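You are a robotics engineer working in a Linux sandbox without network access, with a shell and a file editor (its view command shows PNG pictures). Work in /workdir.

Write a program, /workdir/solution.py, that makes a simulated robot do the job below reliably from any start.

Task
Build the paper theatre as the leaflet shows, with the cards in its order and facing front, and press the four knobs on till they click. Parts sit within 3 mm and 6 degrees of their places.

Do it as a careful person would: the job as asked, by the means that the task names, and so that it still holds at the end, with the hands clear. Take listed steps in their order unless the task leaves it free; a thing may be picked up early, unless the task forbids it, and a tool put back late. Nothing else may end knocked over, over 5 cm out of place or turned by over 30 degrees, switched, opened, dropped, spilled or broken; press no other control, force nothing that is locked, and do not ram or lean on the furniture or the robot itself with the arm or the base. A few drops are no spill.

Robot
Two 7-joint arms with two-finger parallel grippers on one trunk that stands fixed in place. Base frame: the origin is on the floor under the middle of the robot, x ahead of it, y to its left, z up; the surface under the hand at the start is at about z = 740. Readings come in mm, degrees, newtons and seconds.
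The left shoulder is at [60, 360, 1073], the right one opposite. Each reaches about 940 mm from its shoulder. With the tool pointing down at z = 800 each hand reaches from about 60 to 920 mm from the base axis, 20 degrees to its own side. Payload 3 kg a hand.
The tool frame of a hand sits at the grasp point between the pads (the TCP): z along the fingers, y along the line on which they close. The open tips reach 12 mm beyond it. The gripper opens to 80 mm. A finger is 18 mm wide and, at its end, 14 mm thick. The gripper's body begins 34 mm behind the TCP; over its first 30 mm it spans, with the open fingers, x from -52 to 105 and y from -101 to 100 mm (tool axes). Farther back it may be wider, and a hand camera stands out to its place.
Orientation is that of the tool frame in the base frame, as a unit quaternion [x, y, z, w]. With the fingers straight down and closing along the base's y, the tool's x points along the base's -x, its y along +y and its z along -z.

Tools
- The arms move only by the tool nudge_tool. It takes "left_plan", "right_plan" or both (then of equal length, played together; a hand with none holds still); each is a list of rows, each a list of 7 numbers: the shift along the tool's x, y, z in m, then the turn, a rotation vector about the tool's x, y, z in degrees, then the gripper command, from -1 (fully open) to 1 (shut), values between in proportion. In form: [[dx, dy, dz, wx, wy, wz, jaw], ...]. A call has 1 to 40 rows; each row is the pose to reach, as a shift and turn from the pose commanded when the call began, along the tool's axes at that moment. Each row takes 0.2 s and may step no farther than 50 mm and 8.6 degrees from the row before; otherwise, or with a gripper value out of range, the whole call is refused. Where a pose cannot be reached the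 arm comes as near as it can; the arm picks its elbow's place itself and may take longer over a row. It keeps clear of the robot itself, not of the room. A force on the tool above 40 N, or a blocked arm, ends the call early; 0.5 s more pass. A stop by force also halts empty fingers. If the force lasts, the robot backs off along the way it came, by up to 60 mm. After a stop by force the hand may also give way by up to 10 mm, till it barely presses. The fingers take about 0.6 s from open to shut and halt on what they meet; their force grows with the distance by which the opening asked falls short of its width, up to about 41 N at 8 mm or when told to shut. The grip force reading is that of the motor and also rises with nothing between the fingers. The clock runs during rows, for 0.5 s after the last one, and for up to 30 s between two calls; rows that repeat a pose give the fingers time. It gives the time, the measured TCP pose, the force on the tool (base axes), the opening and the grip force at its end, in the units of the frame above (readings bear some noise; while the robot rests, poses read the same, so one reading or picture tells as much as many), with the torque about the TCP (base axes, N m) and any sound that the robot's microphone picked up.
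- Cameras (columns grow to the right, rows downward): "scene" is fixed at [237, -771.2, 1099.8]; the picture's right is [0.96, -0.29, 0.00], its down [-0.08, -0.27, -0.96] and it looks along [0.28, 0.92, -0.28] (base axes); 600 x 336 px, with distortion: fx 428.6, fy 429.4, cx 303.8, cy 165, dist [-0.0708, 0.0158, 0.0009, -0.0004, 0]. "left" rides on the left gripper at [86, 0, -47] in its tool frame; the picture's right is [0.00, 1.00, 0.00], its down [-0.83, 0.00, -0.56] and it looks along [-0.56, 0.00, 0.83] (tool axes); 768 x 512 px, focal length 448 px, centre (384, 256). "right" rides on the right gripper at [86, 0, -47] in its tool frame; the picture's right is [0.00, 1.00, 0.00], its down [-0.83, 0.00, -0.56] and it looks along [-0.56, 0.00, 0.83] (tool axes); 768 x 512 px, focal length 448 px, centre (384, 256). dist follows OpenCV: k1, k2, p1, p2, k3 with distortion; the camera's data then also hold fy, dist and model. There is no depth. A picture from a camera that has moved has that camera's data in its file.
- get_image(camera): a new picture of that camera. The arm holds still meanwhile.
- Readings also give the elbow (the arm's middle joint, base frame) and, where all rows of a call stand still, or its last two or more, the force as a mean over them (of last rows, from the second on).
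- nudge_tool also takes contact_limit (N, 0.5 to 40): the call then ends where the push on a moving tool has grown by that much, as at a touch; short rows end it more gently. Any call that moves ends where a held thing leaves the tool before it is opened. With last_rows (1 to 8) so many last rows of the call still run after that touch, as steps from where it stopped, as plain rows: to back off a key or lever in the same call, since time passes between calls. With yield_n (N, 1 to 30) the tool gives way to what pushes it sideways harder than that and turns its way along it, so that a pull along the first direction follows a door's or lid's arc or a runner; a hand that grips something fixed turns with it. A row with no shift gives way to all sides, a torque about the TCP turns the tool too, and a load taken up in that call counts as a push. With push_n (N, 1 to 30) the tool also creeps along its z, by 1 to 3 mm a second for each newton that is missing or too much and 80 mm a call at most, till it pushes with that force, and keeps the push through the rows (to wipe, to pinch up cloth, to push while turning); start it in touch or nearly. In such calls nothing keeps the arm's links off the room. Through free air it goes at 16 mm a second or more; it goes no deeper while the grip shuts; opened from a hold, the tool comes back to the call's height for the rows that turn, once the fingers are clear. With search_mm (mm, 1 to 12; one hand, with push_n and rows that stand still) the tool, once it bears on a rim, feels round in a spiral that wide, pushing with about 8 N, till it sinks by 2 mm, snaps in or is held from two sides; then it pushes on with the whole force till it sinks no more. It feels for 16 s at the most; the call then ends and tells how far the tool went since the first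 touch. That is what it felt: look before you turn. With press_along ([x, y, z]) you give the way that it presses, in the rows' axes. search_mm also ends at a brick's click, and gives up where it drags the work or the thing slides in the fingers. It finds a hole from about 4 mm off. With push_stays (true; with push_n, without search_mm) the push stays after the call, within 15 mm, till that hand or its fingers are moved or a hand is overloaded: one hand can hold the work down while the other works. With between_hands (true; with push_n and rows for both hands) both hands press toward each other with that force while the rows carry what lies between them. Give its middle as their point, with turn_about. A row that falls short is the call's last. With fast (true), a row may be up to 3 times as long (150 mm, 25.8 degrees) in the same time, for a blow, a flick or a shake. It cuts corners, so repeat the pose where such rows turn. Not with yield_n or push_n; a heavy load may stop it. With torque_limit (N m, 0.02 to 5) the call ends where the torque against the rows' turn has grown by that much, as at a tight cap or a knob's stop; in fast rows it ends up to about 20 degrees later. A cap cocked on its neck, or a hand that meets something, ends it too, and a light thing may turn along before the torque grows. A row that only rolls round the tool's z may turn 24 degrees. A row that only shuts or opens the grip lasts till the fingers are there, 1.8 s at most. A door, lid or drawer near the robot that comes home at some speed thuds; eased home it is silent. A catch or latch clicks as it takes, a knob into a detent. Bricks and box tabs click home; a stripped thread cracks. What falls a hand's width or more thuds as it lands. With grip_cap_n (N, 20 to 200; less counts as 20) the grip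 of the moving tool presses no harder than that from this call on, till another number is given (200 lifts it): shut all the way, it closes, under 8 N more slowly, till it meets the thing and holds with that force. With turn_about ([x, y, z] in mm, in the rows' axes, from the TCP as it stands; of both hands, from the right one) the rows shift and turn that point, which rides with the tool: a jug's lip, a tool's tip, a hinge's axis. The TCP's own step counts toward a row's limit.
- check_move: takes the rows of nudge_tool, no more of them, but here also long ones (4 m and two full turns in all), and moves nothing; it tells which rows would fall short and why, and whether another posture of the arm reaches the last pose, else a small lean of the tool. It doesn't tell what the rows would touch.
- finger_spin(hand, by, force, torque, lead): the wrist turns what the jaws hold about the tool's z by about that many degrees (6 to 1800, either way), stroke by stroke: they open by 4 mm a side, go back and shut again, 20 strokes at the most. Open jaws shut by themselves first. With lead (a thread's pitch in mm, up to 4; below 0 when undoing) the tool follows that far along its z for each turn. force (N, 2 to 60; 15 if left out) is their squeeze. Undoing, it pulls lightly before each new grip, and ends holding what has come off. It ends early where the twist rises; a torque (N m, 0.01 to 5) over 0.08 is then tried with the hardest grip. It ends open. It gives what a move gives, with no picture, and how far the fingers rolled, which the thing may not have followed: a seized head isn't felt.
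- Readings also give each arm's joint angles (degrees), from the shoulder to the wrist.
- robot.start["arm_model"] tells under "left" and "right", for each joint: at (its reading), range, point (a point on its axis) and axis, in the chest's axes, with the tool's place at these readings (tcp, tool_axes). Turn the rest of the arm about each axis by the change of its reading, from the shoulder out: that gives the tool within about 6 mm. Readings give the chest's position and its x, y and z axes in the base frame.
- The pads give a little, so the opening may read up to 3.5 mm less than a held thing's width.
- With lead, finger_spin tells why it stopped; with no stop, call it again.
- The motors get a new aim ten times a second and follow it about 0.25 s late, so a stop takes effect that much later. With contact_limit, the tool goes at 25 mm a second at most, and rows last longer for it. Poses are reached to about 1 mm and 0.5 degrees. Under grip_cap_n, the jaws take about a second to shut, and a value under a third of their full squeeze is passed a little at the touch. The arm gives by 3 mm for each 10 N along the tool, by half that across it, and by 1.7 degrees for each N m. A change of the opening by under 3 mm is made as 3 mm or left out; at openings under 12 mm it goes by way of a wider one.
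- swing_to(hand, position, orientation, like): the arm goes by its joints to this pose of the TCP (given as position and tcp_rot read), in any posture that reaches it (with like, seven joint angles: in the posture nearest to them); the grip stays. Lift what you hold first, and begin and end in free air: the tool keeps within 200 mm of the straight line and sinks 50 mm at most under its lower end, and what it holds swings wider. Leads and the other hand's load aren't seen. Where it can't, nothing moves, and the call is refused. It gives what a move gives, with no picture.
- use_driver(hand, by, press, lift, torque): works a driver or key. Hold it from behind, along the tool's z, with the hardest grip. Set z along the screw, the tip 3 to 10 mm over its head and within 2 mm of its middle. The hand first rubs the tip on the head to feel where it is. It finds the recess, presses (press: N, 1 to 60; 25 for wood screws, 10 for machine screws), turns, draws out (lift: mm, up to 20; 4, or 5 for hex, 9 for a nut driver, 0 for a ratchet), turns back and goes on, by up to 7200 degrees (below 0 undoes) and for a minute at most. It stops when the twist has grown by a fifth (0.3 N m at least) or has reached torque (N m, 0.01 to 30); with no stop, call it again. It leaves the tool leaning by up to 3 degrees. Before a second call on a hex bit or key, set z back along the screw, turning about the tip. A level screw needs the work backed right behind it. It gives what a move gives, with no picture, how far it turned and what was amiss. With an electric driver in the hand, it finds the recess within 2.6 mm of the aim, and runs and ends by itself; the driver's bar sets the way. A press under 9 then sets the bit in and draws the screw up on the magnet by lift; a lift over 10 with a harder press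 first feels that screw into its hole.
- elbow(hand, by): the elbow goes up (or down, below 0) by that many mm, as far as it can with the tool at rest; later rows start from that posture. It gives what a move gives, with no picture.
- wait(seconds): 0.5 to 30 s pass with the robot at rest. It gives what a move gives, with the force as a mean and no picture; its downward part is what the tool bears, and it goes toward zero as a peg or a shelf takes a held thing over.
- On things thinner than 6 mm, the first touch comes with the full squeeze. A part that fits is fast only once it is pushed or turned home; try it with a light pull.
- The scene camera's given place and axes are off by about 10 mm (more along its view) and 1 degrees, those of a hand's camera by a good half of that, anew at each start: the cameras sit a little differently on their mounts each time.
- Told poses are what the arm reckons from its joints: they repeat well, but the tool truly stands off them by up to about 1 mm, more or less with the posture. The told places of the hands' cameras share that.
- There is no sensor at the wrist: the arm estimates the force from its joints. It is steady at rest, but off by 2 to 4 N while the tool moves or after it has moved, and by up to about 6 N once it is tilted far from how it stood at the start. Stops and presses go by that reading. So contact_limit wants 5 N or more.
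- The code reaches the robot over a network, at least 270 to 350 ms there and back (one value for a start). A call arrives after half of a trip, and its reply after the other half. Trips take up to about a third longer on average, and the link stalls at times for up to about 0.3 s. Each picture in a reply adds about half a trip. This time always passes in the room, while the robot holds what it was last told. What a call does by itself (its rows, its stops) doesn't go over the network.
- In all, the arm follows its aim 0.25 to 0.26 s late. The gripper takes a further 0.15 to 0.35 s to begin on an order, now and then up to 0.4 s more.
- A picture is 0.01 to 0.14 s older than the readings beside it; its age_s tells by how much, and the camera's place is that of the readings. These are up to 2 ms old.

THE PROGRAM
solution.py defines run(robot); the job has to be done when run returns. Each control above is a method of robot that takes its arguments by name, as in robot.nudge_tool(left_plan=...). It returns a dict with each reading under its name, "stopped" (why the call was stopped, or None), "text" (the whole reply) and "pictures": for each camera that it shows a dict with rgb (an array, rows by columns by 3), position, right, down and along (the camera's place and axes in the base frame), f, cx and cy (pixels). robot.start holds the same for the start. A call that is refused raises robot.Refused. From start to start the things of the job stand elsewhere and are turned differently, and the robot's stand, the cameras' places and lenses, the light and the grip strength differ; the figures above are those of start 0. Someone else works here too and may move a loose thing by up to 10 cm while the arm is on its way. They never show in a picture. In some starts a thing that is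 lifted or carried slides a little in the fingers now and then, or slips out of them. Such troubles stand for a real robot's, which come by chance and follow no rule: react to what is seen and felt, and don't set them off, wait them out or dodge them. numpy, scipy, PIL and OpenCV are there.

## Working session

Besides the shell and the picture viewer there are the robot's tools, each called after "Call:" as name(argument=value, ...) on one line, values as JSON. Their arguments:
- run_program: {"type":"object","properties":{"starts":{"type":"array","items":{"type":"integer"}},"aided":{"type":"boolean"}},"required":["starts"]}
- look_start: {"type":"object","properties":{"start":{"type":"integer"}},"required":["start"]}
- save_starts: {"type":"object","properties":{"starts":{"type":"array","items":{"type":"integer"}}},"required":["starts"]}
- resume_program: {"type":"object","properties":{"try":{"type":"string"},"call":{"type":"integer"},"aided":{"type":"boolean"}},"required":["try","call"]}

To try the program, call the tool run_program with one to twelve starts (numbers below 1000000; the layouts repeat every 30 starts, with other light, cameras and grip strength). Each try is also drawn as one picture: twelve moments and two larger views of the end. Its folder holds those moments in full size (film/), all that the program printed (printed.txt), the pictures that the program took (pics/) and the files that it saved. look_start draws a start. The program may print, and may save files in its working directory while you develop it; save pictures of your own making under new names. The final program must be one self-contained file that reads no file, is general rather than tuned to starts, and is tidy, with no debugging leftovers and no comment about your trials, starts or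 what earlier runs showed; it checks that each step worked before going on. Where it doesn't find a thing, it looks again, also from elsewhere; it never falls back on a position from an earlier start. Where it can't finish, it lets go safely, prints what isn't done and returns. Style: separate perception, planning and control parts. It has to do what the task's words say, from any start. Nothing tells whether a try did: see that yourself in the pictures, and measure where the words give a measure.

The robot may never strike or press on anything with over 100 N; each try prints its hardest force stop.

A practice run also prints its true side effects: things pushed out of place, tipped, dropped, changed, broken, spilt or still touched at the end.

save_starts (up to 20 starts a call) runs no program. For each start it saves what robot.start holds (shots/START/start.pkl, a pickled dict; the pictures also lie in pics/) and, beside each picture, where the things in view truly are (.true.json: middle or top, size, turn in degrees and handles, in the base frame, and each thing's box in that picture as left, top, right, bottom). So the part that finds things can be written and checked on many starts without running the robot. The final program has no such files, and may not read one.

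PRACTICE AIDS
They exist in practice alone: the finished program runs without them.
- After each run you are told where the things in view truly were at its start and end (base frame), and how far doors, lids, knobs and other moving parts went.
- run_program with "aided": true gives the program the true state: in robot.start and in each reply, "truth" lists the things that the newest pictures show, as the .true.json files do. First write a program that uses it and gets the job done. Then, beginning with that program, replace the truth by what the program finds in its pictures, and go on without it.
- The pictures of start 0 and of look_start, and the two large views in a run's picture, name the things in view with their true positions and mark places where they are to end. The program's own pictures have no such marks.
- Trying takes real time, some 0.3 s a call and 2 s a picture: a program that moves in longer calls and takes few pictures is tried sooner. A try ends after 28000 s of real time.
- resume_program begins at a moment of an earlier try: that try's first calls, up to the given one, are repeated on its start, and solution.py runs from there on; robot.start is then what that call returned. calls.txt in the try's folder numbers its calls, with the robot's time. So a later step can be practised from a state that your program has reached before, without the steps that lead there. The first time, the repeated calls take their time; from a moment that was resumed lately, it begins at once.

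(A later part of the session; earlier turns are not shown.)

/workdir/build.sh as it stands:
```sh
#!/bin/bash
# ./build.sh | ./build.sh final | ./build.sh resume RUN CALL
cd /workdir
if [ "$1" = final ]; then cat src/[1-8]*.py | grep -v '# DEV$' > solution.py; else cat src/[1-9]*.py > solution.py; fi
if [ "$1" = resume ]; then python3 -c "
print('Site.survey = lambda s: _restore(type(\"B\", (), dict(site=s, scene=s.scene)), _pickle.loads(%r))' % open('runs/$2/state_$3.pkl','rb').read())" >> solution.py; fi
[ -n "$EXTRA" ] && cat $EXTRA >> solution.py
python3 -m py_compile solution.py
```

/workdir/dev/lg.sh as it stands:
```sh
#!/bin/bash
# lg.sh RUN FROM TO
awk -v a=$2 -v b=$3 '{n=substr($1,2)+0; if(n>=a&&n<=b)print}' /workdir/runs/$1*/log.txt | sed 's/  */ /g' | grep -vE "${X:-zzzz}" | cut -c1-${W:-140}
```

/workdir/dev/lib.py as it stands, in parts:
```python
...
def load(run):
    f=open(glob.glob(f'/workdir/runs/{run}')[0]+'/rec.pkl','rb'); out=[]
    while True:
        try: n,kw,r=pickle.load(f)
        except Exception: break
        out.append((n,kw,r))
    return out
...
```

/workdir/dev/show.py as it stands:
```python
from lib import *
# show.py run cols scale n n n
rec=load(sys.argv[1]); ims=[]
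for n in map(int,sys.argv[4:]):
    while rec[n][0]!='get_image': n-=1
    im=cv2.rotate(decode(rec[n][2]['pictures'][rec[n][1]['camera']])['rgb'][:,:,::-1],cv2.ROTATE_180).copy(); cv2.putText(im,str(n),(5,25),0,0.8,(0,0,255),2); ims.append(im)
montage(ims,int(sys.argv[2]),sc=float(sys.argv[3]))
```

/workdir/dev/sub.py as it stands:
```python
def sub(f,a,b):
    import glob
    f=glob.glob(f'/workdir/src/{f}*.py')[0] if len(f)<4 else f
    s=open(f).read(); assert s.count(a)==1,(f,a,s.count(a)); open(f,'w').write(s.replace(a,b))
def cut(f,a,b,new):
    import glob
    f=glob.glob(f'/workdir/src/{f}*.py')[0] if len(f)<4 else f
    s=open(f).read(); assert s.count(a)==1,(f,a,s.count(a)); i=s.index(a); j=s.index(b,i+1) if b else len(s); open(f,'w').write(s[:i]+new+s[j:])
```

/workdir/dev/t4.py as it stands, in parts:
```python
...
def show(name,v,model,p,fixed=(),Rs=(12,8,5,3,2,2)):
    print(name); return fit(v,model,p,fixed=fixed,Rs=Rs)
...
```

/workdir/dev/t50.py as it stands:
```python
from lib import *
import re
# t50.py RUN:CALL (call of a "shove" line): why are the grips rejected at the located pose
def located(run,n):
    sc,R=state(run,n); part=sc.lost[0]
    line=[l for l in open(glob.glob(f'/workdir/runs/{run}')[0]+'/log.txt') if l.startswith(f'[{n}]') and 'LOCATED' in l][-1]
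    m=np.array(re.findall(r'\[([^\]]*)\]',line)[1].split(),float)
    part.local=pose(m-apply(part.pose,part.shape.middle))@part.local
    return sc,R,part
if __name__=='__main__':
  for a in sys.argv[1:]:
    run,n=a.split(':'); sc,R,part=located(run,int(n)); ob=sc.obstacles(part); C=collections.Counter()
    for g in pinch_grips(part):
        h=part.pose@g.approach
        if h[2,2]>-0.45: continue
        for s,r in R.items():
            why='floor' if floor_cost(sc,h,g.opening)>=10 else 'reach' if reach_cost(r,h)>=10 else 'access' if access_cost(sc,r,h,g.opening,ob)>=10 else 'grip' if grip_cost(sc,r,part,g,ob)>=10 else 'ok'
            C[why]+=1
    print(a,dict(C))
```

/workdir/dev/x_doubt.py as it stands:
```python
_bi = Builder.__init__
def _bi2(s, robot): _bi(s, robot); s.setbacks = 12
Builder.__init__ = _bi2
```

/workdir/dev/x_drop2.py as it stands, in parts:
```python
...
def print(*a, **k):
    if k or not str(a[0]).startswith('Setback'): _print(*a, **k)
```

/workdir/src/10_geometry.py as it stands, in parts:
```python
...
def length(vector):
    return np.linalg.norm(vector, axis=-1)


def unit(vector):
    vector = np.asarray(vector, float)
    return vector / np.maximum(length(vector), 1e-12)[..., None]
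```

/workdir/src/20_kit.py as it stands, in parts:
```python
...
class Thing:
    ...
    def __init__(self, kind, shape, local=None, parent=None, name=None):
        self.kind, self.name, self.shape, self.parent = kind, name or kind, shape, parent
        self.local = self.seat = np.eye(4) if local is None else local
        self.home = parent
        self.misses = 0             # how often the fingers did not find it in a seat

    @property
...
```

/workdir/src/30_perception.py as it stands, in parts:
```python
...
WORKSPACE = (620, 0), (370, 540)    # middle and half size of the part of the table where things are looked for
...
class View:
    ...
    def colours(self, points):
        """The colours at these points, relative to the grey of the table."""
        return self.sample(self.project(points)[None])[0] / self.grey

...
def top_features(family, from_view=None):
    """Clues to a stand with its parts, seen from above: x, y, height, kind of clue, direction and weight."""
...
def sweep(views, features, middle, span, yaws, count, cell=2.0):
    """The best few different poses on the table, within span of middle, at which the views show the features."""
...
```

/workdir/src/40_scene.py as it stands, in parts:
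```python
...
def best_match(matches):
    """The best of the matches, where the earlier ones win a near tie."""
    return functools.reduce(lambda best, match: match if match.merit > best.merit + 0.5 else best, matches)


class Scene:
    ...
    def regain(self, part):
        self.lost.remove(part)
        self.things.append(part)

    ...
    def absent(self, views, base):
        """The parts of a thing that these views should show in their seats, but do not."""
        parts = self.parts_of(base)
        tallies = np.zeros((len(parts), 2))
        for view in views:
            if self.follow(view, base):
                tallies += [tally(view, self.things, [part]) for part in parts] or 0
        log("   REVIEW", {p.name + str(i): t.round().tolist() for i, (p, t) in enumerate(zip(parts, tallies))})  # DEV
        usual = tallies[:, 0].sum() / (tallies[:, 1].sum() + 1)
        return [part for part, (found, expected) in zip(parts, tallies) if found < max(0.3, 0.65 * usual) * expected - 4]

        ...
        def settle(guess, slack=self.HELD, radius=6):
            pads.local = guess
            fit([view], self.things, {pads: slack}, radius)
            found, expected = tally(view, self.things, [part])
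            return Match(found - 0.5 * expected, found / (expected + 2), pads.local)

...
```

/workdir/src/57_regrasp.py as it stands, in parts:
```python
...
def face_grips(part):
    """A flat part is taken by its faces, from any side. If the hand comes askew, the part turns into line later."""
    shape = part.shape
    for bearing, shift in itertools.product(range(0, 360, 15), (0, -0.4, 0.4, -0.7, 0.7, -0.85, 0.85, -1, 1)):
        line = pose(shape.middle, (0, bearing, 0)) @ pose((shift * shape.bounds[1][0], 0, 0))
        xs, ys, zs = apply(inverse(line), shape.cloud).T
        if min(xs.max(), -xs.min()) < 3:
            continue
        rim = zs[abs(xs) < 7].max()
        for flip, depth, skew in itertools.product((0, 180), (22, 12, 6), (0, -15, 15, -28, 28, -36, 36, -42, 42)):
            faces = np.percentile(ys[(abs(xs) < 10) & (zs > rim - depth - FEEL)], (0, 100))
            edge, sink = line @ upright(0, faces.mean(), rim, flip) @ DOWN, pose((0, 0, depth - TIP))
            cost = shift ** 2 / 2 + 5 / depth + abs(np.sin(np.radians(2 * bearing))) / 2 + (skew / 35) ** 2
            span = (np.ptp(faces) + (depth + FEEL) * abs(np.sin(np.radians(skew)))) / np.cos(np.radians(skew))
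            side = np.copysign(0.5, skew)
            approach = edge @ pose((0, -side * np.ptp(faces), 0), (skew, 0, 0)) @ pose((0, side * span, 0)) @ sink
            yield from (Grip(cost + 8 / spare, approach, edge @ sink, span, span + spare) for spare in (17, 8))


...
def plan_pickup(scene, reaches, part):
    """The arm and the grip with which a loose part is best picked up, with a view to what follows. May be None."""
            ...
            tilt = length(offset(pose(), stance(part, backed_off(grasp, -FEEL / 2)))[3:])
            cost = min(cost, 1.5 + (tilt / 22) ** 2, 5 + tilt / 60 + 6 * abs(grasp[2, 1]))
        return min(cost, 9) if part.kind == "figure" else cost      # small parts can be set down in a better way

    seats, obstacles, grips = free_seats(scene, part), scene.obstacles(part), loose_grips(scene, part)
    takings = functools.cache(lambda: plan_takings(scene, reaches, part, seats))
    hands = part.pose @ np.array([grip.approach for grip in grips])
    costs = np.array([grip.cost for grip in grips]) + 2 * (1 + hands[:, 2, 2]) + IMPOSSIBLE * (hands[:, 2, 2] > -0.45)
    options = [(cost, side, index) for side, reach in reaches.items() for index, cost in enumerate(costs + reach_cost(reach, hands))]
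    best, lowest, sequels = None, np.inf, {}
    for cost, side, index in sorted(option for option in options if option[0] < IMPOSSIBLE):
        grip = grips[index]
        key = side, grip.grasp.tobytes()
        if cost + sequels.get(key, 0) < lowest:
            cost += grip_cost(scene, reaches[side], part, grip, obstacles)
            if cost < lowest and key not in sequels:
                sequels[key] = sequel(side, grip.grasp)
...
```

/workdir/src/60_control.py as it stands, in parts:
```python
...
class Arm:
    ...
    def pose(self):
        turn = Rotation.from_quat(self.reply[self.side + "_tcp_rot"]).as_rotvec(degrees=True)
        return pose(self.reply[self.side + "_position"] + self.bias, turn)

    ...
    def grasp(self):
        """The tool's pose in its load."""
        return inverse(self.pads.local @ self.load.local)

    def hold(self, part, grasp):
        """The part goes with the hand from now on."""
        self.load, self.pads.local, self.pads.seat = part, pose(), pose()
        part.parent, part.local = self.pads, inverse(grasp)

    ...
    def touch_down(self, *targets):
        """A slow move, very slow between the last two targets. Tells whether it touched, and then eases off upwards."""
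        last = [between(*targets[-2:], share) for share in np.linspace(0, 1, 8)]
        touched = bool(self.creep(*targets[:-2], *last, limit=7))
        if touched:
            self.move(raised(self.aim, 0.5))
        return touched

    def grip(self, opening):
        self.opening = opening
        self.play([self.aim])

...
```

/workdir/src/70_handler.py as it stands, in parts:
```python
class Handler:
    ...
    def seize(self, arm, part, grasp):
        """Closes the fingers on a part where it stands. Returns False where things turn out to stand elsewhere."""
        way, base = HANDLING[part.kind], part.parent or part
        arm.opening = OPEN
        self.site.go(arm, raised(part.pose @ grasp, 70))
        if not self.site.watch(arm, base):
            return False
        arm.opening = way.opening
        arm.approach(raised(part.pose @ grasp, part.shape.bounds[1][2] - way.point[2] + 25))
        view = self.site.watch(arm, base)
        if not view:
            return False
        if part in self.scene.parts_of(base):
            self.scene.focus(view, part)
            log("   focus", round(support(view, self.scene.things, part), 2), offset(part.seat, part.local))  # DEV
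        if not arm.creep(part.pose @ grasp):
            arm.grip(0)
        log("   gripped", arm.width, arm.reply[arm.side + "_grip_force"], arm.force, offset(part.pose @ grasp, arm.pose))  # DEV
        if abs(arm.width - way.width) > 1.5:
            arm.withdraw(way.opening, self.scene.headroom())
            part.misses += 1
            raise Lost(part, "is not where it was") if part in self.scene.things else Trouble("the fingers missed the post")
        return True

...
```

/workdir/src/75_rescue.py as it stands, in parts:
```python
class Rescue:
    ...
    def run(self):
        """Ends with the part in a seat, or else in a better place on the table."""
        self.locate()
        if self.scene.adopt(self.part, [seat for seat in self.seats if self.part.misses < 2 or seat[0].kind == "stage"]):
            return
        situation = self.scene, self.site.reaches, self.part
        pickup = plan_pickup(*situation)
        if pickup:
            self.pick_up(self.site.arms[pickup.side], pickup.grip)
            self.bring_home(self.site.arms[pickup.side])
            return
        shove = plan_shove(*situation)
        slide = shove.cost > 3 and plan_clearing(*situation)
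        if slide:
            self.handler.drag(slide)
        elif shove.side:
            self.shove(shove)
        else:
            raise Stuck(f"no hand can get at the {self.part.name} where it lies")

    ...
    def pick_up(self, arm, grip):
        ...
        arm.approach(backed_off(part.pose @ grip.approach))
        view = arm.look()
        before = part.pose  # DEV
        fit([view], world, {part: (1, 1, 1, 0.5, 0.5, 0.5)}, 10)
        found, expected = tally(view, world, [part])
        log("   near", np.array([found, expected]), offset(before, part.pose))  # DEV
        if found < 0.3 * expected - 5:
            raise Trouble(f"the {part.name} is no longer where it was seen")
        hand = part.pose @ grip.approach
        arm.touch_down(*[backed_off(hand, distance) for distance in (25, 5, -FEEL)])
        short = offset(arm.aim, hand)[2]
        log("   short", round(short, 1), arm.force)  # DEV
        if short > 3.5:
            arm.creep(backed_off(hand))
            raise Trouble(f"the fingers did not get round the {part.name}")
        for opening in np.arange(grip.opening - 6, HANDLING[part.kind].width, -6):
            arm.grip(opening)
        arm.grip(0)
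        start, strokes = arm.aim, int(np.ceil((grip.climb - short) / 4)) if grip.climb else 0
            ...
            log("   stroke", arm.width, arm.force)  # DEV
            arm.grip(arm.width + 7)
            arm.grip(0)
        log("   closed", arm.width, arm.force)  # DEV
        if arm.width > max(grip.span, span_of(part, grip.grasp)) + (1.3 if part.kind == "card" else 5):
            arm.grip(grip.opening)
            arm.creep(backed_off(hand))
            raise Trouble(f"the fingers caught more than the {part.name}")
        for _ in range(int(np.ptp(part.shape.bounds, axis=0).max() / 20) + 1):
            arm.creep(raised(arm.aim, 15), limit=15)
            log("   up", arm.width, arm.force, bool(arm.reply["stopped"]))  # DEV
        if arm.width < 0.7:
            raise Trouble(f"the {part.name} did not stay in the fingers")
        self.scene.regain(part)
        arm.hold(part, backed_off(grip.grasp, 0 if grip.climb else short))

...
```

```bash
cd /workdir; cp -r src bak/src_1000; grep REVIEW runs/046_start25/log.txt | tail -1; X="follow|then|in hand| at |UNW|unw" W=125 dev/lg.sh 043_start24 381 470 | awk '/ up [0-9]/{if(++k>2)next} !/ up [0-9]/{k=0} {print}' | head -40; grep -h "pickup [0-9]" -A6 runs/0[234]*/log.txt | grep -E "pickup [0-9]" | sed -E 's/.*\), (-?[0-9]+), [0-9]+\)/\1/' | tr -d - | sort -n | uniq -c
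```

```text
[187]    REVIEW {'roof0': [356.0, 382.0], 'cloud1': [44.0, 57.0], 'lake2': [57.0, 64.0], 'mountain3': [22.0, 23.0], 'sky4': [55.0, 56.0], 'knob5': [46.0, 48.0], 'knob6': [45.0, 49.0], 'knob7': [40.0, 42.0], 'knob8': [44.0, 45.0], 'boat9': [57.0, 66.0], 'tree10': [54.0, 59.0], 'house11': [55.0, 62.0], 'wall12': [34.0, 40.0], 'wall13': [20.0, 30.0], 'hill14': [0.0, 0.0], 'curtain15': [70.0, 78.0], 'meadow16': [76.0, 93.0]}
[381] !! None thud 23.1
[381] DROP wall
[381] TROUBLE the wall was dropped
[389] LOCATED wall [ 639.3 -164.69 803.7 ] up [0. 0.01 1. ] top towards [0.01 0.01] [-9.71 0.24]
[397] LOCATED wall [ 634.77 -156.79 802.44] up [0.03 0.22 0.97] top towards [0.06 0.22] [-4.34 0.19]
[405] LOCATED wall [ 740.51 -354.23 793.68] up [0.02 0.7 0.71] top towards [0.03 0.7 ] [11.46 0.89]
[413] LOCATED wall [ 740.6 -353.95 793.65] up [0.03 0.7 0.71] top towards [0.03 0.7 ] [10.63 0.85]
[413] pickup 3.73 ('right', array([ -61.54, -2.5 , -108.33, -23.49, 0. , -178.46]), -28, 36)
[416] near [58.75 64.46] [ 1.18 0.39 -0.22 -0.14 -0.2 -0.11]
[417] short -2.0 [-2.6 0. -2.5]
[421] closed 0.0 [-0.1 -0.2 -0.5]
[422] up 0.0 [-1.3 0.1 -2.6] False
[423] up 0.0 [ 0.9 0.7 -0.5] False
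[427] TROUBLE the wall did not stay in the fingers
[437] LOCATED wall [ 745.06 -351.07 793.09] up [0.02 0.71 0.7 ] top towards [0.05 0.71] [28.07 0.86]
[445] LOCATED wall [ 745.15 -350.89 792.87] up [0.02 0.71 0.7 ] top towards [0.05 0.71] [20.14 0.79]
[445] pickup 4.84 ('right', array([ -61.54, -2.5 , -108.33, -23.49, 0. , -178.46]), -36, 39)
[448] near [78.89 92.32] [ 1. 0.48 0.36 -0.09 -0.07 0.16]
[449] short -2.0 [-1. 0.7 -1.1]
[454] closed 0.0 [-1.8 1.2 -0.2]
[455] up 0.0 [-0.3 0.9 -1.6] False
[456] up 0.0 [-1.1 -0.6 -2.4] False
[460] TROUBLE the wall did not stay in the fingers
[470] LOCATED wall [ 749.54 -347.01 792.53] up [0.02 0.72 0.69] top towards [0.07 0.72] [21.62 0.9 ]
     58 0
      1 [108]    pickup 20.0 None
      1 [111]    pickup 20.0 None
      1 [130]    pickup 6.01 ('right', array([  0.  , 11.5 , 11.  , 69.28, 69.28, 69.28]), np.float64(0.0), 46)
      1 [136]    pickup 20.0 None
      1 [167]    pickup 20.0 None
      1 [16]    pickup 5.87 ('left', array([ 2.85,   0.  , 56.48,   0.  ,  15.  ,   0.  ]), np.float64(58.0), 50)
      1 [16]    pickup 8.16 ('right', array([ 8.25,   0.  ,  8.95,   0.  , 130.  ,   0.  ]), np.float64(0.0), 32)
      1 [16]    pickup 8.74 ('right', array([  58.08,   2.5 , 117.72,    0.  ,  30.  ,    0.  ]), np.float64(58.0), 50)
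      1 [172]    pickup 20.0 None
      1 [189]    pickup 2.01 ('left', array([  26.2,    0. , 100. ,    0. ,    0. ,    0. ]), 28, np.float64(26.70907214463878))
      1 [197]    pickup 20.0 None
      1 [248]    pickup 20.0 None
      1 [286]    pickup 20.0 None
      1 [308]    pickup 20.0 None
      1 [311]    pickup 20.0 None
      1 [331]    pickup 20.0 None
      1 [354]    pickup 20.0 None
      1 [377]    pickup 20.0 None
      1 [397]    pickup 3.03 ('left', array([  15.25,    0.  , 106.91,    0.  ,  15.  ,    0.  ]), 28, np.float64(23.518815554669906))
      1 [452]    pickup 20.0 None
      1 [46]    pickup 3.16 ('right', array([ 6.58,   0.  , 12.39,   0.  ,  70.  ,   0.  ]), np.float64(0.0), 32)
      1 [474]    pickup 20.0 None
      1 [488]    pickup 20.0 None
      1 [496]    pickup 20.0 None
      1 [49]    pickup 6.0 ('right', array([  0.  , 11.5 , 11.  , 69.28, 69.28, 69.28]), np.float64(0.0), 46)
      1 [509]    pickup 20.0 None
      1 [51]    pickup 20.0 None
      1 [533]    pickup 20.0 None
      1 [554]    pickup 20.0 None
      1 [575]    pickup 20.0 None
      1 [597]    pickup 20.0 None
      1 [60]    pickup 20.0 None
      1 [62]    pickup 20.0 None
      1 [67]    pickup 20.0 None
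      1 [76]    pickup 0.34 ('right', array([  0.,   0., 17.,   0.,   0.,  15.]), np.float64(0.0), 32)
      1 [83]    pickup 20.0 None
      1 [86]    pickup 20.0 None
      1 [87]    pickup 20.0 None
      1 [90]    pickup 6.01 ('right', array([  0.  , 11.5 , 11.  , 69.28, 69.28, 69.28]), np.float64(0.0), 46)
      1 [95]    pickup 0.34 ('right', array([  0.,   0., 17.,   0.,   0.,  15.]), np.float64(0.0), 32)
     10 15
      1 24
      1 27
      3 28
      3 30
      1 31
      5 36
      2 42
      2 48
```

```bash
cd /workdir/dev && cat > e.py <<'EOF'
from sub import *
sub('20','''        self.misses = 0             # how often the fingers did not find it in a seat
''','''        self.misses = []            # the grasps with which the fingers failed to get hold of it
''')
sub('70','part.misses += 1','part.misses.append(grasp)')
sub('75','self.part.misses < 2','len(self.part.misses) < 2')
sub('75','''        hand = part.pose @ grip.approach
        arm.touch_down(''','''        hand = part.pose @ grip.approach
        part.misses.append(grip.grasp)
        arm.touch_down(''')
sub('75','''        self.scene.regain(part)
        arm.hold(''','''        part.misses.clear()
        self.scene.regain(part)
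        arm.hold(''')
sub('75','''        for _ in range(int(np.ptp(part.shape.bounds, axis=0).max() / 20) + 1):
''','''        for _ in range(int(np.ptp(part.shape.bounds, axis=0).max() / 20) + 1 if arm.width > 0.7 else 0):
''')
sub('75','if arm.width < 0.7:','if arm.width <= 0.7:')
sub('57','''    options = [(cost, side, index) for side, reach''','''    for miss in part.misses:
        costs += [4 * (length(grip.grasp[:3, 3] - miss[:3, 3]) < 15 and abs(grip.grasp[:3, 1] @ miss[:3, 1]) > 0.9) for grip in grips]
    options = [(cost, side, index) for side, reach''')
EOF
python3 e.py; cd ..; ./build.sh; cd dev; python3 show.py 043_start24 3 0.55 413 416 445; cat > t53.py <<'EOF'
from t50 import *
sc,R,part=located('043_start24',413)
for i in range(4):
    p=plan_pickup(sc,R,part)
    if not p: break
    part.misses.append(p.grip.grasp)
EOF
python3 t53.py
```

```text
[0]    pickup 3.72 ('right', array([ -61.54,   -2.5 , -108.33,  -23.49,    0.  , -178.46]), -28, 36)
[0]    pickup 4.68 ('right', array([ -61.58,   -2.5 ,  -87.05,  -46.59,    0.  , -173.87]), -15, 33)
[0]    pickup 6.19 ('right', array([ -57.86,   -2.5 ,  -37.5 ,  -68.88,    0.  , -166.3 ]), -42, 47)
[0]    pickup 6.53 ('right', array([ -56.84,   -2.5 ,  -63.88,  -90.  ,    0.  , -155.88]), -28, 39)
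```

View /tmp/m.png

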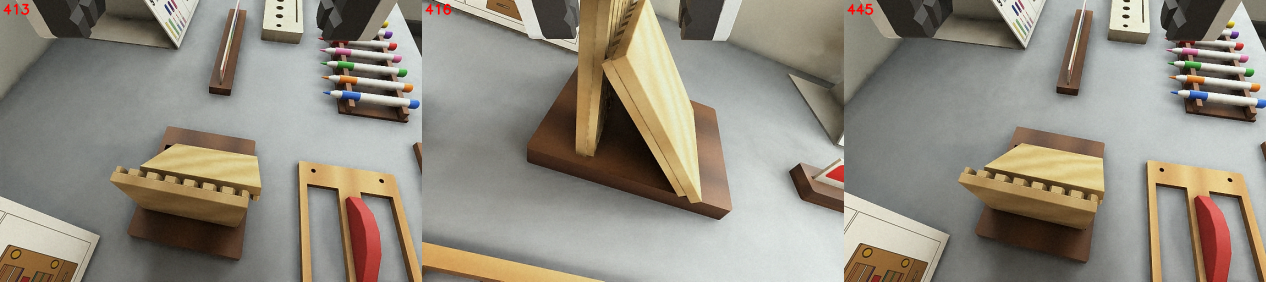

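```bash
cd /workdir/dev && cat > e.py <<'EOF'
from sub import *
sub('57','shift ** 2 / 2 + 5 / depth +','shift ** 2 / 2 + (10 / depth) ** 2 +')
EOF
python3 e.py; cd ..; ./build.sh; (cd dev; python3 t53.py); sed -i 's/s.setbacks = 12/s.setbacks = 19/' dev/x_doubt.py; EXTRA=dev/x_doubt.py ./build.sh resume 043_start24 381
```

```text
[0]    pickup 5.66 ('right', array([ -61.54,   -2.5 , -108.33,  -23.49,    0.  , -178.46]), -28, 36)
[0]    pickup 6.46 ('right', array([ -57.86,   -2.5 ,  -37.5 ,  -68.88,    0.  , -166.3 ]), -42, 47)
[0]    pickup 6.62 ('right', array([ -61.58,   -2.5 ,  -87.05,  -46.59,    0.  , -173.87]), -15, 33)
[0]    pickup 6.8 ('right', array([ -56.84,   -2.5 ,  -63.88,  -90.  ,    0.  , -155.88]), -28, 39)
```

Call:
resume_program(try="043_start24", call=381)

```text
start 24: the program ran to its end; ended at 2111 s after 419 calls; force stops 1, the hardest at 40 N; side effects: none; picture: runs/047_start24/film.png
truly, at the start (base frame, mm): theatre stage middle [642.0, -99.0, 809.0], turned -104.0 degrees; side wall middle [754.0, -315.0, 801.0], turned -91.0 degrees; side wall middle [753.0, -385.0, 801.0], turned 89.0 degrees; sky card middle [718.0, 134.0, 795.0], turned -88.0 degrees; cloud card middle [512.0, 127.0, 795.0], turned -88.0 degrees; mountain card middle [636.0, 131.0, 795.0], turned -88.0 degrees; hill card middle [469.0, 125.0, 795.0], turned -88.0 degrees; lake card middle [595.0, 130.0, 795.0], turned -88.0 degrees; meadow card middle [676.0, 133.0, 795.0], turned -88.0 degrees; curtain card middle [554.0, 128.0, 795.0], turned -88.0 degrees; theatre roof middle [569.0, -320.0, 760.0], turned -89.0 degrees; tree figure middle [479.0, -119.0, 771.0], turned -76.0 degrees; house figure middle [453.0, -12.0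, 767.0], turned -76.0 degrees; boat figure middle [466.0, -65.0, 769.0], turned -76.0 degrees; roof knob middle [454.0, -312.0, 759.0], turned -90.0 degrees; roof knob middle [454.0, -357.0, 759.0], turned -90.0 degrees
truly, at the end (base frame, mm): theatre stage middle [642.0, -99.0, 809.0], turned -104.0 degrees; side wall middle [641.0, -169.0, 804.0], turned 76.0 degrees; side wall middle [674.0, -37.0, 804.0], turned -104.0 degrees; sky card middle [701.0, -114.0, 808.0], turned -104.0 degrees; cloud card middle [686.0, -110.0, 808.0], turned -104.0 degrees; mountain card middle [672.0, -106.0, 808.0], turned -104.0 degrees; hill card middle [658.0, -103.0, 808.0], turned -104.0 degrees; lake card middle [643.0, -99.0, 808.0], turned -104.0 degrees; meadow card middle [629.0, -96.0, 808.0], turned -104.0 degrees; theatre roof middle [657.0, -103.0, 880.0], turned -104.0 degrees; tree figure middle [594.0, -33.0, 775.0], turned -104.0 degrees; house figure middle [581.0, -84.0, 771.0], turned -104.0 degrees; boat figure middle [569.0, -134.0, 773.0], turned -104.0 degrees; roof knob middle [598.0, -168.0, 877.0], turned -102.0 degrees; roof knob middle [635.0, -17.0, 877.0], turned -104.0 degrees; roof knob middle [679.0, -188.0, 877.0], turned -44.0 degrees
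Setback: the wall did not stay in the fingers.
Setback: the wall did not stay in the fingers.
Setback: the wall did not stay in the fingers.
Setback: the wall did not stay in the fingers.
The theatre is built.
real 908 cpu 141
```

```bash
cd /workdir && W=135 dev/lg.sh 047_start24 0 260 | grep -E "pickup|closed|!!|GOAL|short|VERIFY wall|HANDED" | head -30
```

```text
[16] pickup 4.84 ('right', array([ -59.99, -2.5 , -102.54, -23.49, 0. , -178.46]), -36, 43)
[20] short -2.0 [-1.4 -0.4 -1.1]
[26] closed 0.0 [-1.3 -0.2 1.2]
[44] pickup 6.24 ('right', array([ -58.02, -2.5 , -49.1 , -68.88, 0. , -166.3 ]), -42, 47)
[48] short -2.0 [-1.7 0.7 0.6]
[54] closed 0.0 [ 1.6 0.4 -0.2]
[72] pickup 7.54 ('right', array([ -55.54, -2.5 , -70.88, -109.58, 0. , -142.8 ]), -42, 47)
[76] short -2.0 [ 1.1 -1.7 1.3]
[79] !! stopped in row 1 (right hand): the held thing left the tool; the commanded pose is now the measured one None 25.0
[80] !! stopped in row 1 (right hand): the held thing left the tool; the commanded pose is now the measured one None 19.9
[81] !! stopped in row 1 (right hand): the held thing left the tool; the commanded pose is now the measured one None 14.1
[82] closed 0.0 [ 2. -1.4 -0.7]
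[100] pickup 9.9 ('right', array([ -58.02, -2.5 , -49.1 , -68.88, 0. , -166.3 ]), -36, 43)
[104] short -2.0 [-0.2 -0.6 -1.4]
[107] !! stopped in row 1 (right hand): the held thing left the tool; the commanded pose is now the measured one None 25.4
[110] closed 19.5 [-0.7 -1.5 1.9]
[111] !! stopped in row 4 (right hand): the held thing left the tool; the commanded pose is now the measured one None 0.0
[134] pickup 10.71 ('right', array([ -55.54, -2.5 , -70.88, -109.58, 0. , -142.8 ]), -42, 47)
[138] short -2.0 [ 2.7 -2.2 1.2]
[141] !! stopped in row 1 (right hand): the held thing left the tool; the commanded pose is now the measured one None 25.6
[142] !! stopped in row 1 (right hand): the held thing left the tool; the commanded pose is now the measured one None 20.8
[144] closed 20.2 [-0.8 -3.2 4.2]
[160] HANDED 13.0 [1.4 1.9 0.8] [ 1. -2.7 -0.7]
[169] GOAL 0.26 stage [ 2.11 -2.5 -101.23 0. -8.06 0. ]
[179] VERIFY wall 0.84 [-0.22 0.25 -0.17 2.63 -0.11 0.03]
[204] VERIFY wall 0.83 [-0.29 0.29 -0.13 2.63 -0.12 0.03]
```

```bash
cd /workdir/dev; cat > t54.py <<'EOF'
from lib import *
for run in sys.argv[1:]:
    rec=load(run)
    for i,(n,kw,r) in enumerate(rec):
        s=r.get('stopped') or ''
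        if '40' in s or 'above' in s and "row's line" not in s:
            side='left' if 'left_plan' in kw else 'right'
            print(run,i,s[:150],{k:v for k,v in kw.items() if 'plan' not in k},len(kw[side+'_plan']),np.array(kw[side+'_plan'][-1][:3])*1000,r[side+'_position'],r[side+'_width'])
EOF
python3 t54.py 047_start24 043_start20 043_start24
```

```text
043_start20 74 stopped in row 4 (left hand): the force on the tool passed its limit at 40 N (the readings are from after the stop); the commanded pose is now the mea {'contact_limit': 16} 4 [  3.11 -11.73  -0.86] [547.5, -19.7, 760.1] 9.8
043_start20 75 stopped in row 1 (left hand): the force on the tool passed its limit at 40 N (the readings are from after the stop); the commanded pose is now the mea {} 1 [0. 0. 0.] [549.2, -19.4, 762.2] 20.6
043_start20 622 stopped in row 40 (right hand): the force on the tool changed by as much as was asked; the commanded pose now lies on the row's line, as far along as  {'contact_limit': 7} 40 [ 79.78   0.   163.57] [636.1, -365.6, 760.6] 15.4
043_start24 252 stopped in row 1 (right hand): the force on the tool passed its limit at 40 N (the readings are from after the stop); the commanded pose is now the me {'contact_limit': 16} 4 [  1.05 -11.95   2.  ] [472.2, -74.6, 756.3] 0.0
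```

```bash
cd /workdir; ./build.sh final; wc solution.py; python3 -m pyflakes solution.py 2>&1 | head -5; for n in 120 125 130 140; do awk -v n=$n 'length>n' solution.py | wc -l; done; grep -n "log(\|DEV\|_snapshot" solution.py | head
```

```text
  2678  17424 140974 solution.py
python3.13: No module named pyflakes
50
24
10
1
700:    return {"light": wood * light, "dark": wood * (1 - light), "bare": bare, "paper": np.log(colours.min(axis=-1) + 0.3)}
```

```bash
cd /workdir && for f in src/[1-4]*.py; do awk -v f=${f:4:2} 'length>120 && !/# DEV$/{print f":"NR":"$0}' $f; done
```

```text
20:100:        inside[inside] = np.any([np.all(points[inside] @ normals.T <= limits, axis=1) for normals, limits in self.solids], axis=0)
20:178:                                 (-16.3, 80.5), (-23, 79), (-26.3, 74), (-34, 71), (-39.6, 72), (-48, 68), (-54.3, 70.4)],
30:162:        """Many points on one line of the picture tell little more than a few, even if they belong to different edges."""
30:195:            normals = unit([np.cos(a) * aside + np.sin(a) * np.cross(aside, unit(ray)) - ray * (radius + rounding) / (ray @ ray)
30:290:    return {"light": wood * light, "dark": wood * (1 - light), "bare": bare, "paper": np.log(colours.min(axis=-1) + 0.3)}
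30:352:            for name, factor in ({"cos": -np.cos(double), "sin": -np.sin(double)} if kind == "edge" else {kind: 1}).items():
30:353:                cv2.scaleAdd(levels[2 * round(z / 2)][name][i:i + size[0], j:j + size[1]], weight * factor, score, score)
40:43:            places = sweep([view], top_features([stage]), *WORKSPACE, range(0, 360, 3), 3) if fresh else [self["stage"].pose]
40:61:                worth = [Trace(view, family[0], self.things).weights.sum() * unit(view.pose[:3, 3] - place[:3, 3])[2] ** 0.5
40:78:        place = sweep(views, features, self["stage"].pose[:2, 3] + (190, 0), (100, 200), np.arange(-105, -75, 0.5), 1)[0]
40:102:        """Takes a loose part back as it is, if it is in one of the seats or stands as in a new kit. Tells whether it is."""
40:195:        return [part for part, (found, expected) in zip(parts, tallies) if found < max(0.3, 0.65 * usual) * expected - 4]
40:239:        seat = best_match(settle(pose(slip * down) @ pads.seat @ pose(turn=(0, turn, 0)), (2, 0.35, 2, 0.4, len(turns) / 2, 0.04), 10)
40:260:        """Tells the cards or the figures apart by the colours of their faces. Returns whether all look as they should."""
45:109:        turns = (Rotation.from_euler("xyz", np.column_stack([leans, random.uniform(0, 90, count)]), True) * sides).as_matrix()
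45:111:        toppled = Rotation.from_euler("xyz", random.normal(0, np.where(perched[:, None], 25, (50, 5, 12))), True).as_matrix()
45:113:        floors = [TABLE] * 3 + [apply(thing.pose, thing.shape.patches[0])[2] for thing in self.scene.things if thing.shape.patches]
45:114:        spokes = (turns @ random.choice(self.points[:self.inner][self.coats[:self.inner] == 0], count)[..., None])[..., 0]
45:156:        cut = sum(thing.shape.contains(apply(inverse(thing.pose), inner)).mean() for thing in self.scene.things if thing.parent)
45:187:        return [place @ about(middle, (0, 0, flip)) @ about(middle, (0, roll, 0)) for flip in flips for roll in (0, 90, 180, 270)]
45:193:        """Leaves the part at its likeliest pose, be it one of these places. Returns the share of its edges that show."""
```

```bash
cd /workdir && sed -n '193,197p;350,353p' src/30*; sed -n '239,240p' src/40*; sed -n '155,156p;186,187p' src/45*; for f in src/[5-8]*.py; do awk -v f=${f:4:2} 'length>120 && !/# DEV$/{print f":"NR":"substr($0,1,60)}' $f; done; awk 'length>120' src/56*
```

```text
            ray = (0, 0, height) - camera
            aside = unit(np.cross(ray, (0, 0, 1)))
            normals = unit([np.cos(a) * aside + np.sin(a) * np.cross(aside, unit(ray)) - ray * (radius + rounding) / (ray @ ray)
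                            for a in np.linspace(0, np.pi, 11)])
            points = (0, 0, height) + radius * unit(normals * (1, 1, 0)) + rounding * normals
            i, j = margin + np.round(turn @ (x, y) / cell).astype(int)
            double = 2 * (angle + np.radians(yaw))
            for name, factor in ({"cos": -np.cos(double), "sin": -np.sin(double)} if kind == "edge" else {kind: 1}).items():
                cv2.scaleAdd(levels[2 * round(z / 2)][name][i:i + size[0], j:j + size[1]], weight * factor, score, score)
        seat = best_match(settle(pose(slip * down) @ pads.seat @ pose(turn=(0, turn, 0)), (2, 0.35, 2, 0.4, len(turns) / 2, 0.04), 10)
                          for slip in range(0, 25, 3) for turn in turns).pose
        inner = apply(part.local, self.points[:self.inner] + part.shape.middle)
        cut = sum(thing.shape.contains(apply(inverse(thing.pose), inner)).mean() for thing in self.scene.things if thing.parent)
        middle, flips = self.part.shape.middle, (0, 90 if self.part.kind == "knob" else 180)
        return [place @ about(middle, (0, 0, flip)) @ about(middle, (0, roll, 0)) for flip in flips for roll in (0, 90, 180, 270)]
55:18:    steps = [[(name, [upright(x, y, FLOOR - TAB, yaw) for ya
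55:94:    hands = [pose(shift * unit(hand[:3, 0] * (1, 1, 0))) @ h
56:34:    options = ((cost + access_cost(scene, reach, spot @ stan
56:42:    pulls = [distance * upright(0, 0, 0, bearing)[:3, 0] for
56:77:        for cost, grasp in zip(costs + reach_cost(reach, np.
57:2:# with them, the opening at which they meet it, the one with
57:10:MEETINGS = np.array([upright(500, 0, 130, yaw) @ pose(turn=(
57:34:    """A figure is pinched by its edges, across or lengthwis
57:40:        frames = [pose((x, 0, z), (0, way, 0)) @ pose(turn=(
57:70:    return grips + [grip for other in scene.parts_of(part.ho
57:142:            costs = sum(reach_cost(reaches[name], places @ h
57:176:    if cost < IMPOSSIBLE and max(crowding(hand, 0, obstacles
57:198:        costs += [4 * (length(grip.grasp[:3, 3] - miss[:3, 3
57:199:    options = [(cost, side, index) for side, reach in reache
57:215:    """The plane on which a part comes to rest at a place, a
57:240:        astray = sum(np.mean(self.scene.on_field(way[0], mar
57:250:            cells = np.unique(np.round(self.obstacles[self.o
57:259:            costs = (grip_cost(self.scene, self.reach, self.
57:264:        pulls = [distance * upright(0, 0, 0, bearing)[:3, 0]
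57:271:        return [(costs[index] - costs.min(), pulls[index]) f
57:292:    for (lean_cost, hand), (side, reach) in itertools.produc
60:101:        self.aim = poses[-1] if not stop else self._nearest_
68:12:        self.enter = {"card": self.slide_in, "roof": self.pu
68:70:                if arm.creep(arm.bringing(raised(self.place 
68:90:        """The part touches a rim of known height. That sett
68:109:            rim += [pose((x, 0, self.height + 98.3), (angle,
70:28:            raise Lost(part, "is not where it was") if part 
75:21:        if self.scene.adopt(self.part, [seat for seat in sel
75:58:        """Bears lightly on the part and draws it along. Its
    options = ((cost + access_cost(scene, reach, spot @ standing @ grasp, span_of(part, grasp) + 12, obstacles), spot @ standing)
    pulls = [distance * upright(0, 0, 0, bearing)[:3, 0] for distance in (22, 43, 70, 100) for bearing in range(0, 360, 30)]
        for cost, grasp in zip(costs + reach_cost(reach, np.array(way)[:, None] @ part.local @ hands).max(axis=0), hands):
```

```bash
cd /workdir/dev && cp -r ../src ../bak/src_pretidy && cat > e.py <<'EOF'
from sub import *
sub('20','''        inside[inside] = np.any([np.all(points[inside] @ normals.T <= limits, axis=1) for normals, limits in self.solids], axis=0)
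''','''        hits = [np.all(points[inside] @ normals.T <= limits, axis=1) for normals, limits in self.solids]
        inside[inside] = np.any(hits, axis=0)
''')
sub('20','(-48, 68), (-54.3, 70.4)],','(-48, 68),\n                                 (-54.3, 70.4)],')
sub('30','even if they belong to different edges','even if they are of different edges')
sub('30','''            normals = unit([np.cos(a) * aside + np.sin(a) * np.cross(aside, unit(ray)) - ray * (radius + rounding) / (ray @ ray)
                            for a in np.linspace(0, np.pi, 11)])
''','''            over, nearer = np.cross(aside, unit(ray)), -ray * (radius + rounding) / (ray @ ray)
            normals = unit([np.cos(a) * aside + np.sin(a) * over + nearer for a in np.linspace(0, np.pi, 11)])
''')
sub('30','"bare": bare, "paper"','"bare": bare,\n            "paper"')
sub('30','''            for name, factor in ({"cos": -np.cos(double), "sin": -np.sin(double)} if kind == "edge" else {kind: 1}).items():
                cv2.scaleAdd(levels[2 * round(z / 2)][name][i:i + size[0], j:j + size[1]], weight * factor, score, score)
''','''            factors = {"cos": -np.cos(double), "sin": -np.sin(double)} if kind == "edge" else {kind: 1}
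            for name, factor in factors.items():
                window = levels[2 * round(z / 2)][name][i:i + size[0], j:j + size[1]]
                cv2.scaleAdd(window, weight * factor, score, score)
''')
sub('40','''            places = sweep([view], top_features([stage]), *WORKSPACE, range(0, 360, 3), 3) if fresh else [self["stage"].pose]
''','''            places = (sweep([view], top_features([stage]), *WORKSPACE, range(0, 360, 3), 3) if fresh
                      else [self["stage"].pose])
''')
sub('40','''.weights.sum() * unit(view.pose[:3, 3] - place[:3, 3])[2] ** 0.5
                         for view in views]''','''.weights.sum()
                         * unit(view.pose[:3, 3] - place[:3, 3])[2] ** 0.5 for view in views]''')
sub('40','''        place = sweep(views, features, self["stage"].pose[:2, 3] + (190, 0), (100''','''        behind = self["stage"].pose[:2, 3] + (190, 0)
        place = sweep(views, features, behind, (100''')
sub('40','Takes a loose part back as it is, if it is in one of the seats or stands as in a new kit. Tells whether it is.','Takes a loose part back, if it is in one of the seats or stands as in a new kit. Tells whether it does.')
sub('40','''        usual = tallies[:, 0].sum() / (tallies[:, 1].sum() + 1)
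''','''        least = max(0.3, 0.65 * tallies[:, 0].sum() / (tallies[:, 1].sum() + 1))
''')
sub('40','max(0.3, 0.65 * usual) * expected','least * expected')
sub('40','''        seat = best_match(settle(pose(slip * down) @ pads.seat @ pose(turn=(0, turn, 0)), (2, 0.35, 2, 0.4, len(turns) / 2, 0.04), 10)
''','''        loosely = (2, 0.35, 2, 0.4, len(turns) / 2, 0.04)
        seat = best_match(settle(pose(slip * down) @ pads.seat @ pose(turn=(0, turn, 0)), loosely, 10)
''')
sub('40','by the colours of their faces. Returns whether all look as they should.','by their colours. Returns whether all look as they should.')
sub('45','''        turns = (Rotation.from_euler("xyz", np.column_stack([leans, random.uniform(0, 90, count)]), True) * sides).as_matrix()
''','''        angles = np.column_stack([leans, random.uniform(0, 90, count)])
        turns = (Rotation.from_euler("xyz", angles, degrees=True) * sides).as_matrix()
''')
sub('45','''        toppled = Rotation.from_euler("xyz", random.normal(0, np.where(perched[:, None], 25, (50, 5, 12))), True).as_matrix()
''','''        angles = random.normal(0, np.where(perched[:, None], 25, (50, 5, 12)))
        toppled = Rotation.from_euler("xyz", angles, degrees=True).as_matrix()
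''')
sub('45','[2] for thing in self.scene.things if thing.shape.patches]','[2]\n                                for thing in self.scene.things if thing.shape.patches]')
sub('45','''        spokes = (turns @ random.choice(self.points[:self.inner][self.coats[:self.inner] == 0], count)[..., None])[..., 0]
''','''        coated = self.points[:self.inner][self.coats[:self.inner] == 0]
        spokes = (turns @ random.choice(coated, count)[..., None])[..., 0]
''')
sub('45','inner)).mean() for thing in self.scene.things if thing.parent)','inner)).mean()\n                  for thing in self.scene.things if thing.parent)')
sub('45','(0, roll, 0)) for flip in flips','(0, roll, 0))\n                for flip in flips')
sub('45','Returns the share of its edges that show.','Returns the share of edges that show.')
EOF
python3 e.py; cat ../src/56*
```

```text
Slide = collections.namedtuple("Slide", "cost side part grasp way")
FRICTION_RADIUS = 105.0             # of the stage on the table: it tells how the stage turns when a post is pulled


def span_of(part, grasp):
    span = np.ptp(np.array(part.shape.corners) @ grasp[:3, 1])
    return BAR_WIDTH if part.kind == "card" and span > OPEN else min(span, OPEN)


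def stance(part, grasp):
    """How a part that is held by this grasp can be put on a level floor.

    A flat part goes down as it hangs in an upright hand, and any other as nearly upright as the hand allows.
    """
    hand = apply(grasp, hand_corners(round(span_of(part, grasp) + 12)))
    tilts = [] if part.kind in FLAT else sorted(range(-180, 180, 3), key=abs)
    for place in [pose(turn=tilt * grasp[:3, 1]) for tilt in tilts] + [DOWN @ inverse(grasp)]:
        place = raised(place, -apply(place, part.shape.corners)[:, 2].min())
        heights = apply(place, hand)[..., 2]
        if heights[:-6].min() > 7 and heights[-6:].min() > -1:
            break
    return place


def free_spots(scene, reach, part, grasp):
    """Different poses on the table, the best first, in which a part that is held by this grasp can be set down."""
    standing, obstacles = stance(part, grasp), scene.obstacles(part)
    margin = part.shape.bounds[1][2] + 25           # should it topple, it stays on the table
    xs, ys = (np.arange(low + margin, high - margin, 20) for low, high in zip(*scene.field))
    spots = np.array([upright(x, y, TABLE, yaw) for x in xs for y in ys for yaw in range(0, 360, 45)])
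    costs = reach_cost(reach, spots @ standing @ grasp)
    for height, room in ((0, 60), (40, 125)):
        costs += room / KDTree(obstacles[obstacles[:, 2] >= TABLE + height, :2]).query(spots[:, :2, 3])[0].clip(1, room)
    options = ((cost + access_cost(scene, reach, spot @ standing @ grasp, span_of(part, grasp) + 12, obstacles), spot @ standing)
               for cost, spot in zip(np.sort(costs), spots[np.argsort(costs)]) if scene.has_room(part, spot))
    return distinct([place for _, place in sorted(itertools.islice(options, 300), key=operator.itemgetter(0))], 3, 60)


def slides(scene, base):
    """Ways along which a thing can be slid over the table: its poses, and what it may be held by for that."""
    shares = np.linspace(0, 1, 6)
    pulls = [distance * upright(0, 0, 0, bearing)[:3, 0] for distance in (22, 43, 70, 100) for bearing in range(0, 360, 30)]
    kinds = ("wall", "roof") if base.kind == "stage" else ("wall", "card", "figure")
    handles = [part for part in scene.parts_of(base) if part.kind in kinds]
    for pull, turn in itertools.product([np.zeros(3)] + pulls, (0, -14, 14, -26, 26)) if handles else []:
        yield [pose(share * pull) @ base.pose @ upright(0, 0, 0, share * turn) for share in shares], handles
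    for (x, y), pull in itertools.product(POSTS, pulls) if base.kind == "stage" else []:
        way = [base.pose]
        for share in np.diff(shares):
            post = apply(way[-1], (x, y, 0))
            lever = post - way[-1][:3, 3]
            turn = np.degrees(np.cross(lever, share * pull)[2] / (lever @ lever + FRICTION_RADIUS ** 2))
            way.append(pose(post + share * pull, (0, 0, turn)) @ pose(-post) @ way[-1])
        yield way, [Thing("post", post_tip_shape(depth), upright(x, y, POST_TOP - depth), base) for depth in (18, 3)]


def slide_cost(scene, base, way):
    """What speaks against sliding a thing along a way: things in the way, and ending far from where it stood."""
    if not all(scene.has_room(base, place) for place in way[2:]):
        return np.inf
    moved, away = (length(offset(start, way[-1]).reshape(2, 3)) / (45, 27) for start in (way[0], base.seat))
    return 0.6 + 0.15 * moved.sum() + (away.max() > 1) * (0.5 if base.kind == "stage" else 5)


def outlook(scene, reaches, steps):
    """How hard these steps will be, by reach alone."""
    costs = [min(costs.min() for _, _, costs in transfers(scene, reaches, *job)) for step in steps for job in step]
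    return 0.25 * np.minimum(costs, 3 + np.array(costs) / 20).sum()


def best_handle(scene, reaches, way, handles):
    """The easiest way to hold a thing while it slides along a way."""
    best = Slide(IMPOSSIBLE, None, None, None, way)
    for part, (side, reach) in itertools.product(handles, reaches.items()):
        costs, hands = grasps(part.kind)
        opening, base = HANDLING[part.kind].opening, part.parent
        for cost, grasp in zip(costs + reach_cost(reach, np.array(way)[:, None] @ part.local @ hands).max(axis=0), hands):
            if cost < best.cost:
                cost += room_cost(part.pose @ grasp, opening, scene.obstacles(part))
                cost += room_cost(way[-1] @ part.local @ grasp, opening, scene.obstacles(base, *scene.parts_of(base)))
            if cost < best.cost - 0.05:
                best = Slide(cost, side, part, grasp, way)
    return best


def plan_slide(scene, reaches, steps, transfer):
    """A slide of the stage or of a stand that makes an awkward transfer easier, or None."""
    options = []
    for base in filter(None, (scene["stage"], transfer.part.parent)):
        for way, handles in list(slides(scene, base)):
            cost = slide_cost(scene, base, way)
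            if cost < np.inf:
                with scene.supposing(base, way[-1]):
                    cost += outlook(scene, reaches, steps)
                    least = min(costs.min() for job in steps[0] for _, _, costs in transfers(scene, reaches, *job))
                options.append((cost + least, cost, base, way, handles))
    best, lowest = None, transfer.cost + outlook(scene, reaches, steps)
    for bound, cost, base, way, handles in sorted(options, key=lambda option: option[0]):
        if bound >= lowest:
            break
        with scene.supposing(base, way[-1]):
            cost += plan_transfer(scene, reaches, steps[0]).cost
        slide = best_handle(scene, reaches, way, handles if cost < lowest else [])
        if slide.part is not None and cost + slide.cost / 2 < lowest:
            best, lowest = slide, cost + slide.cost / 2
    return best
```

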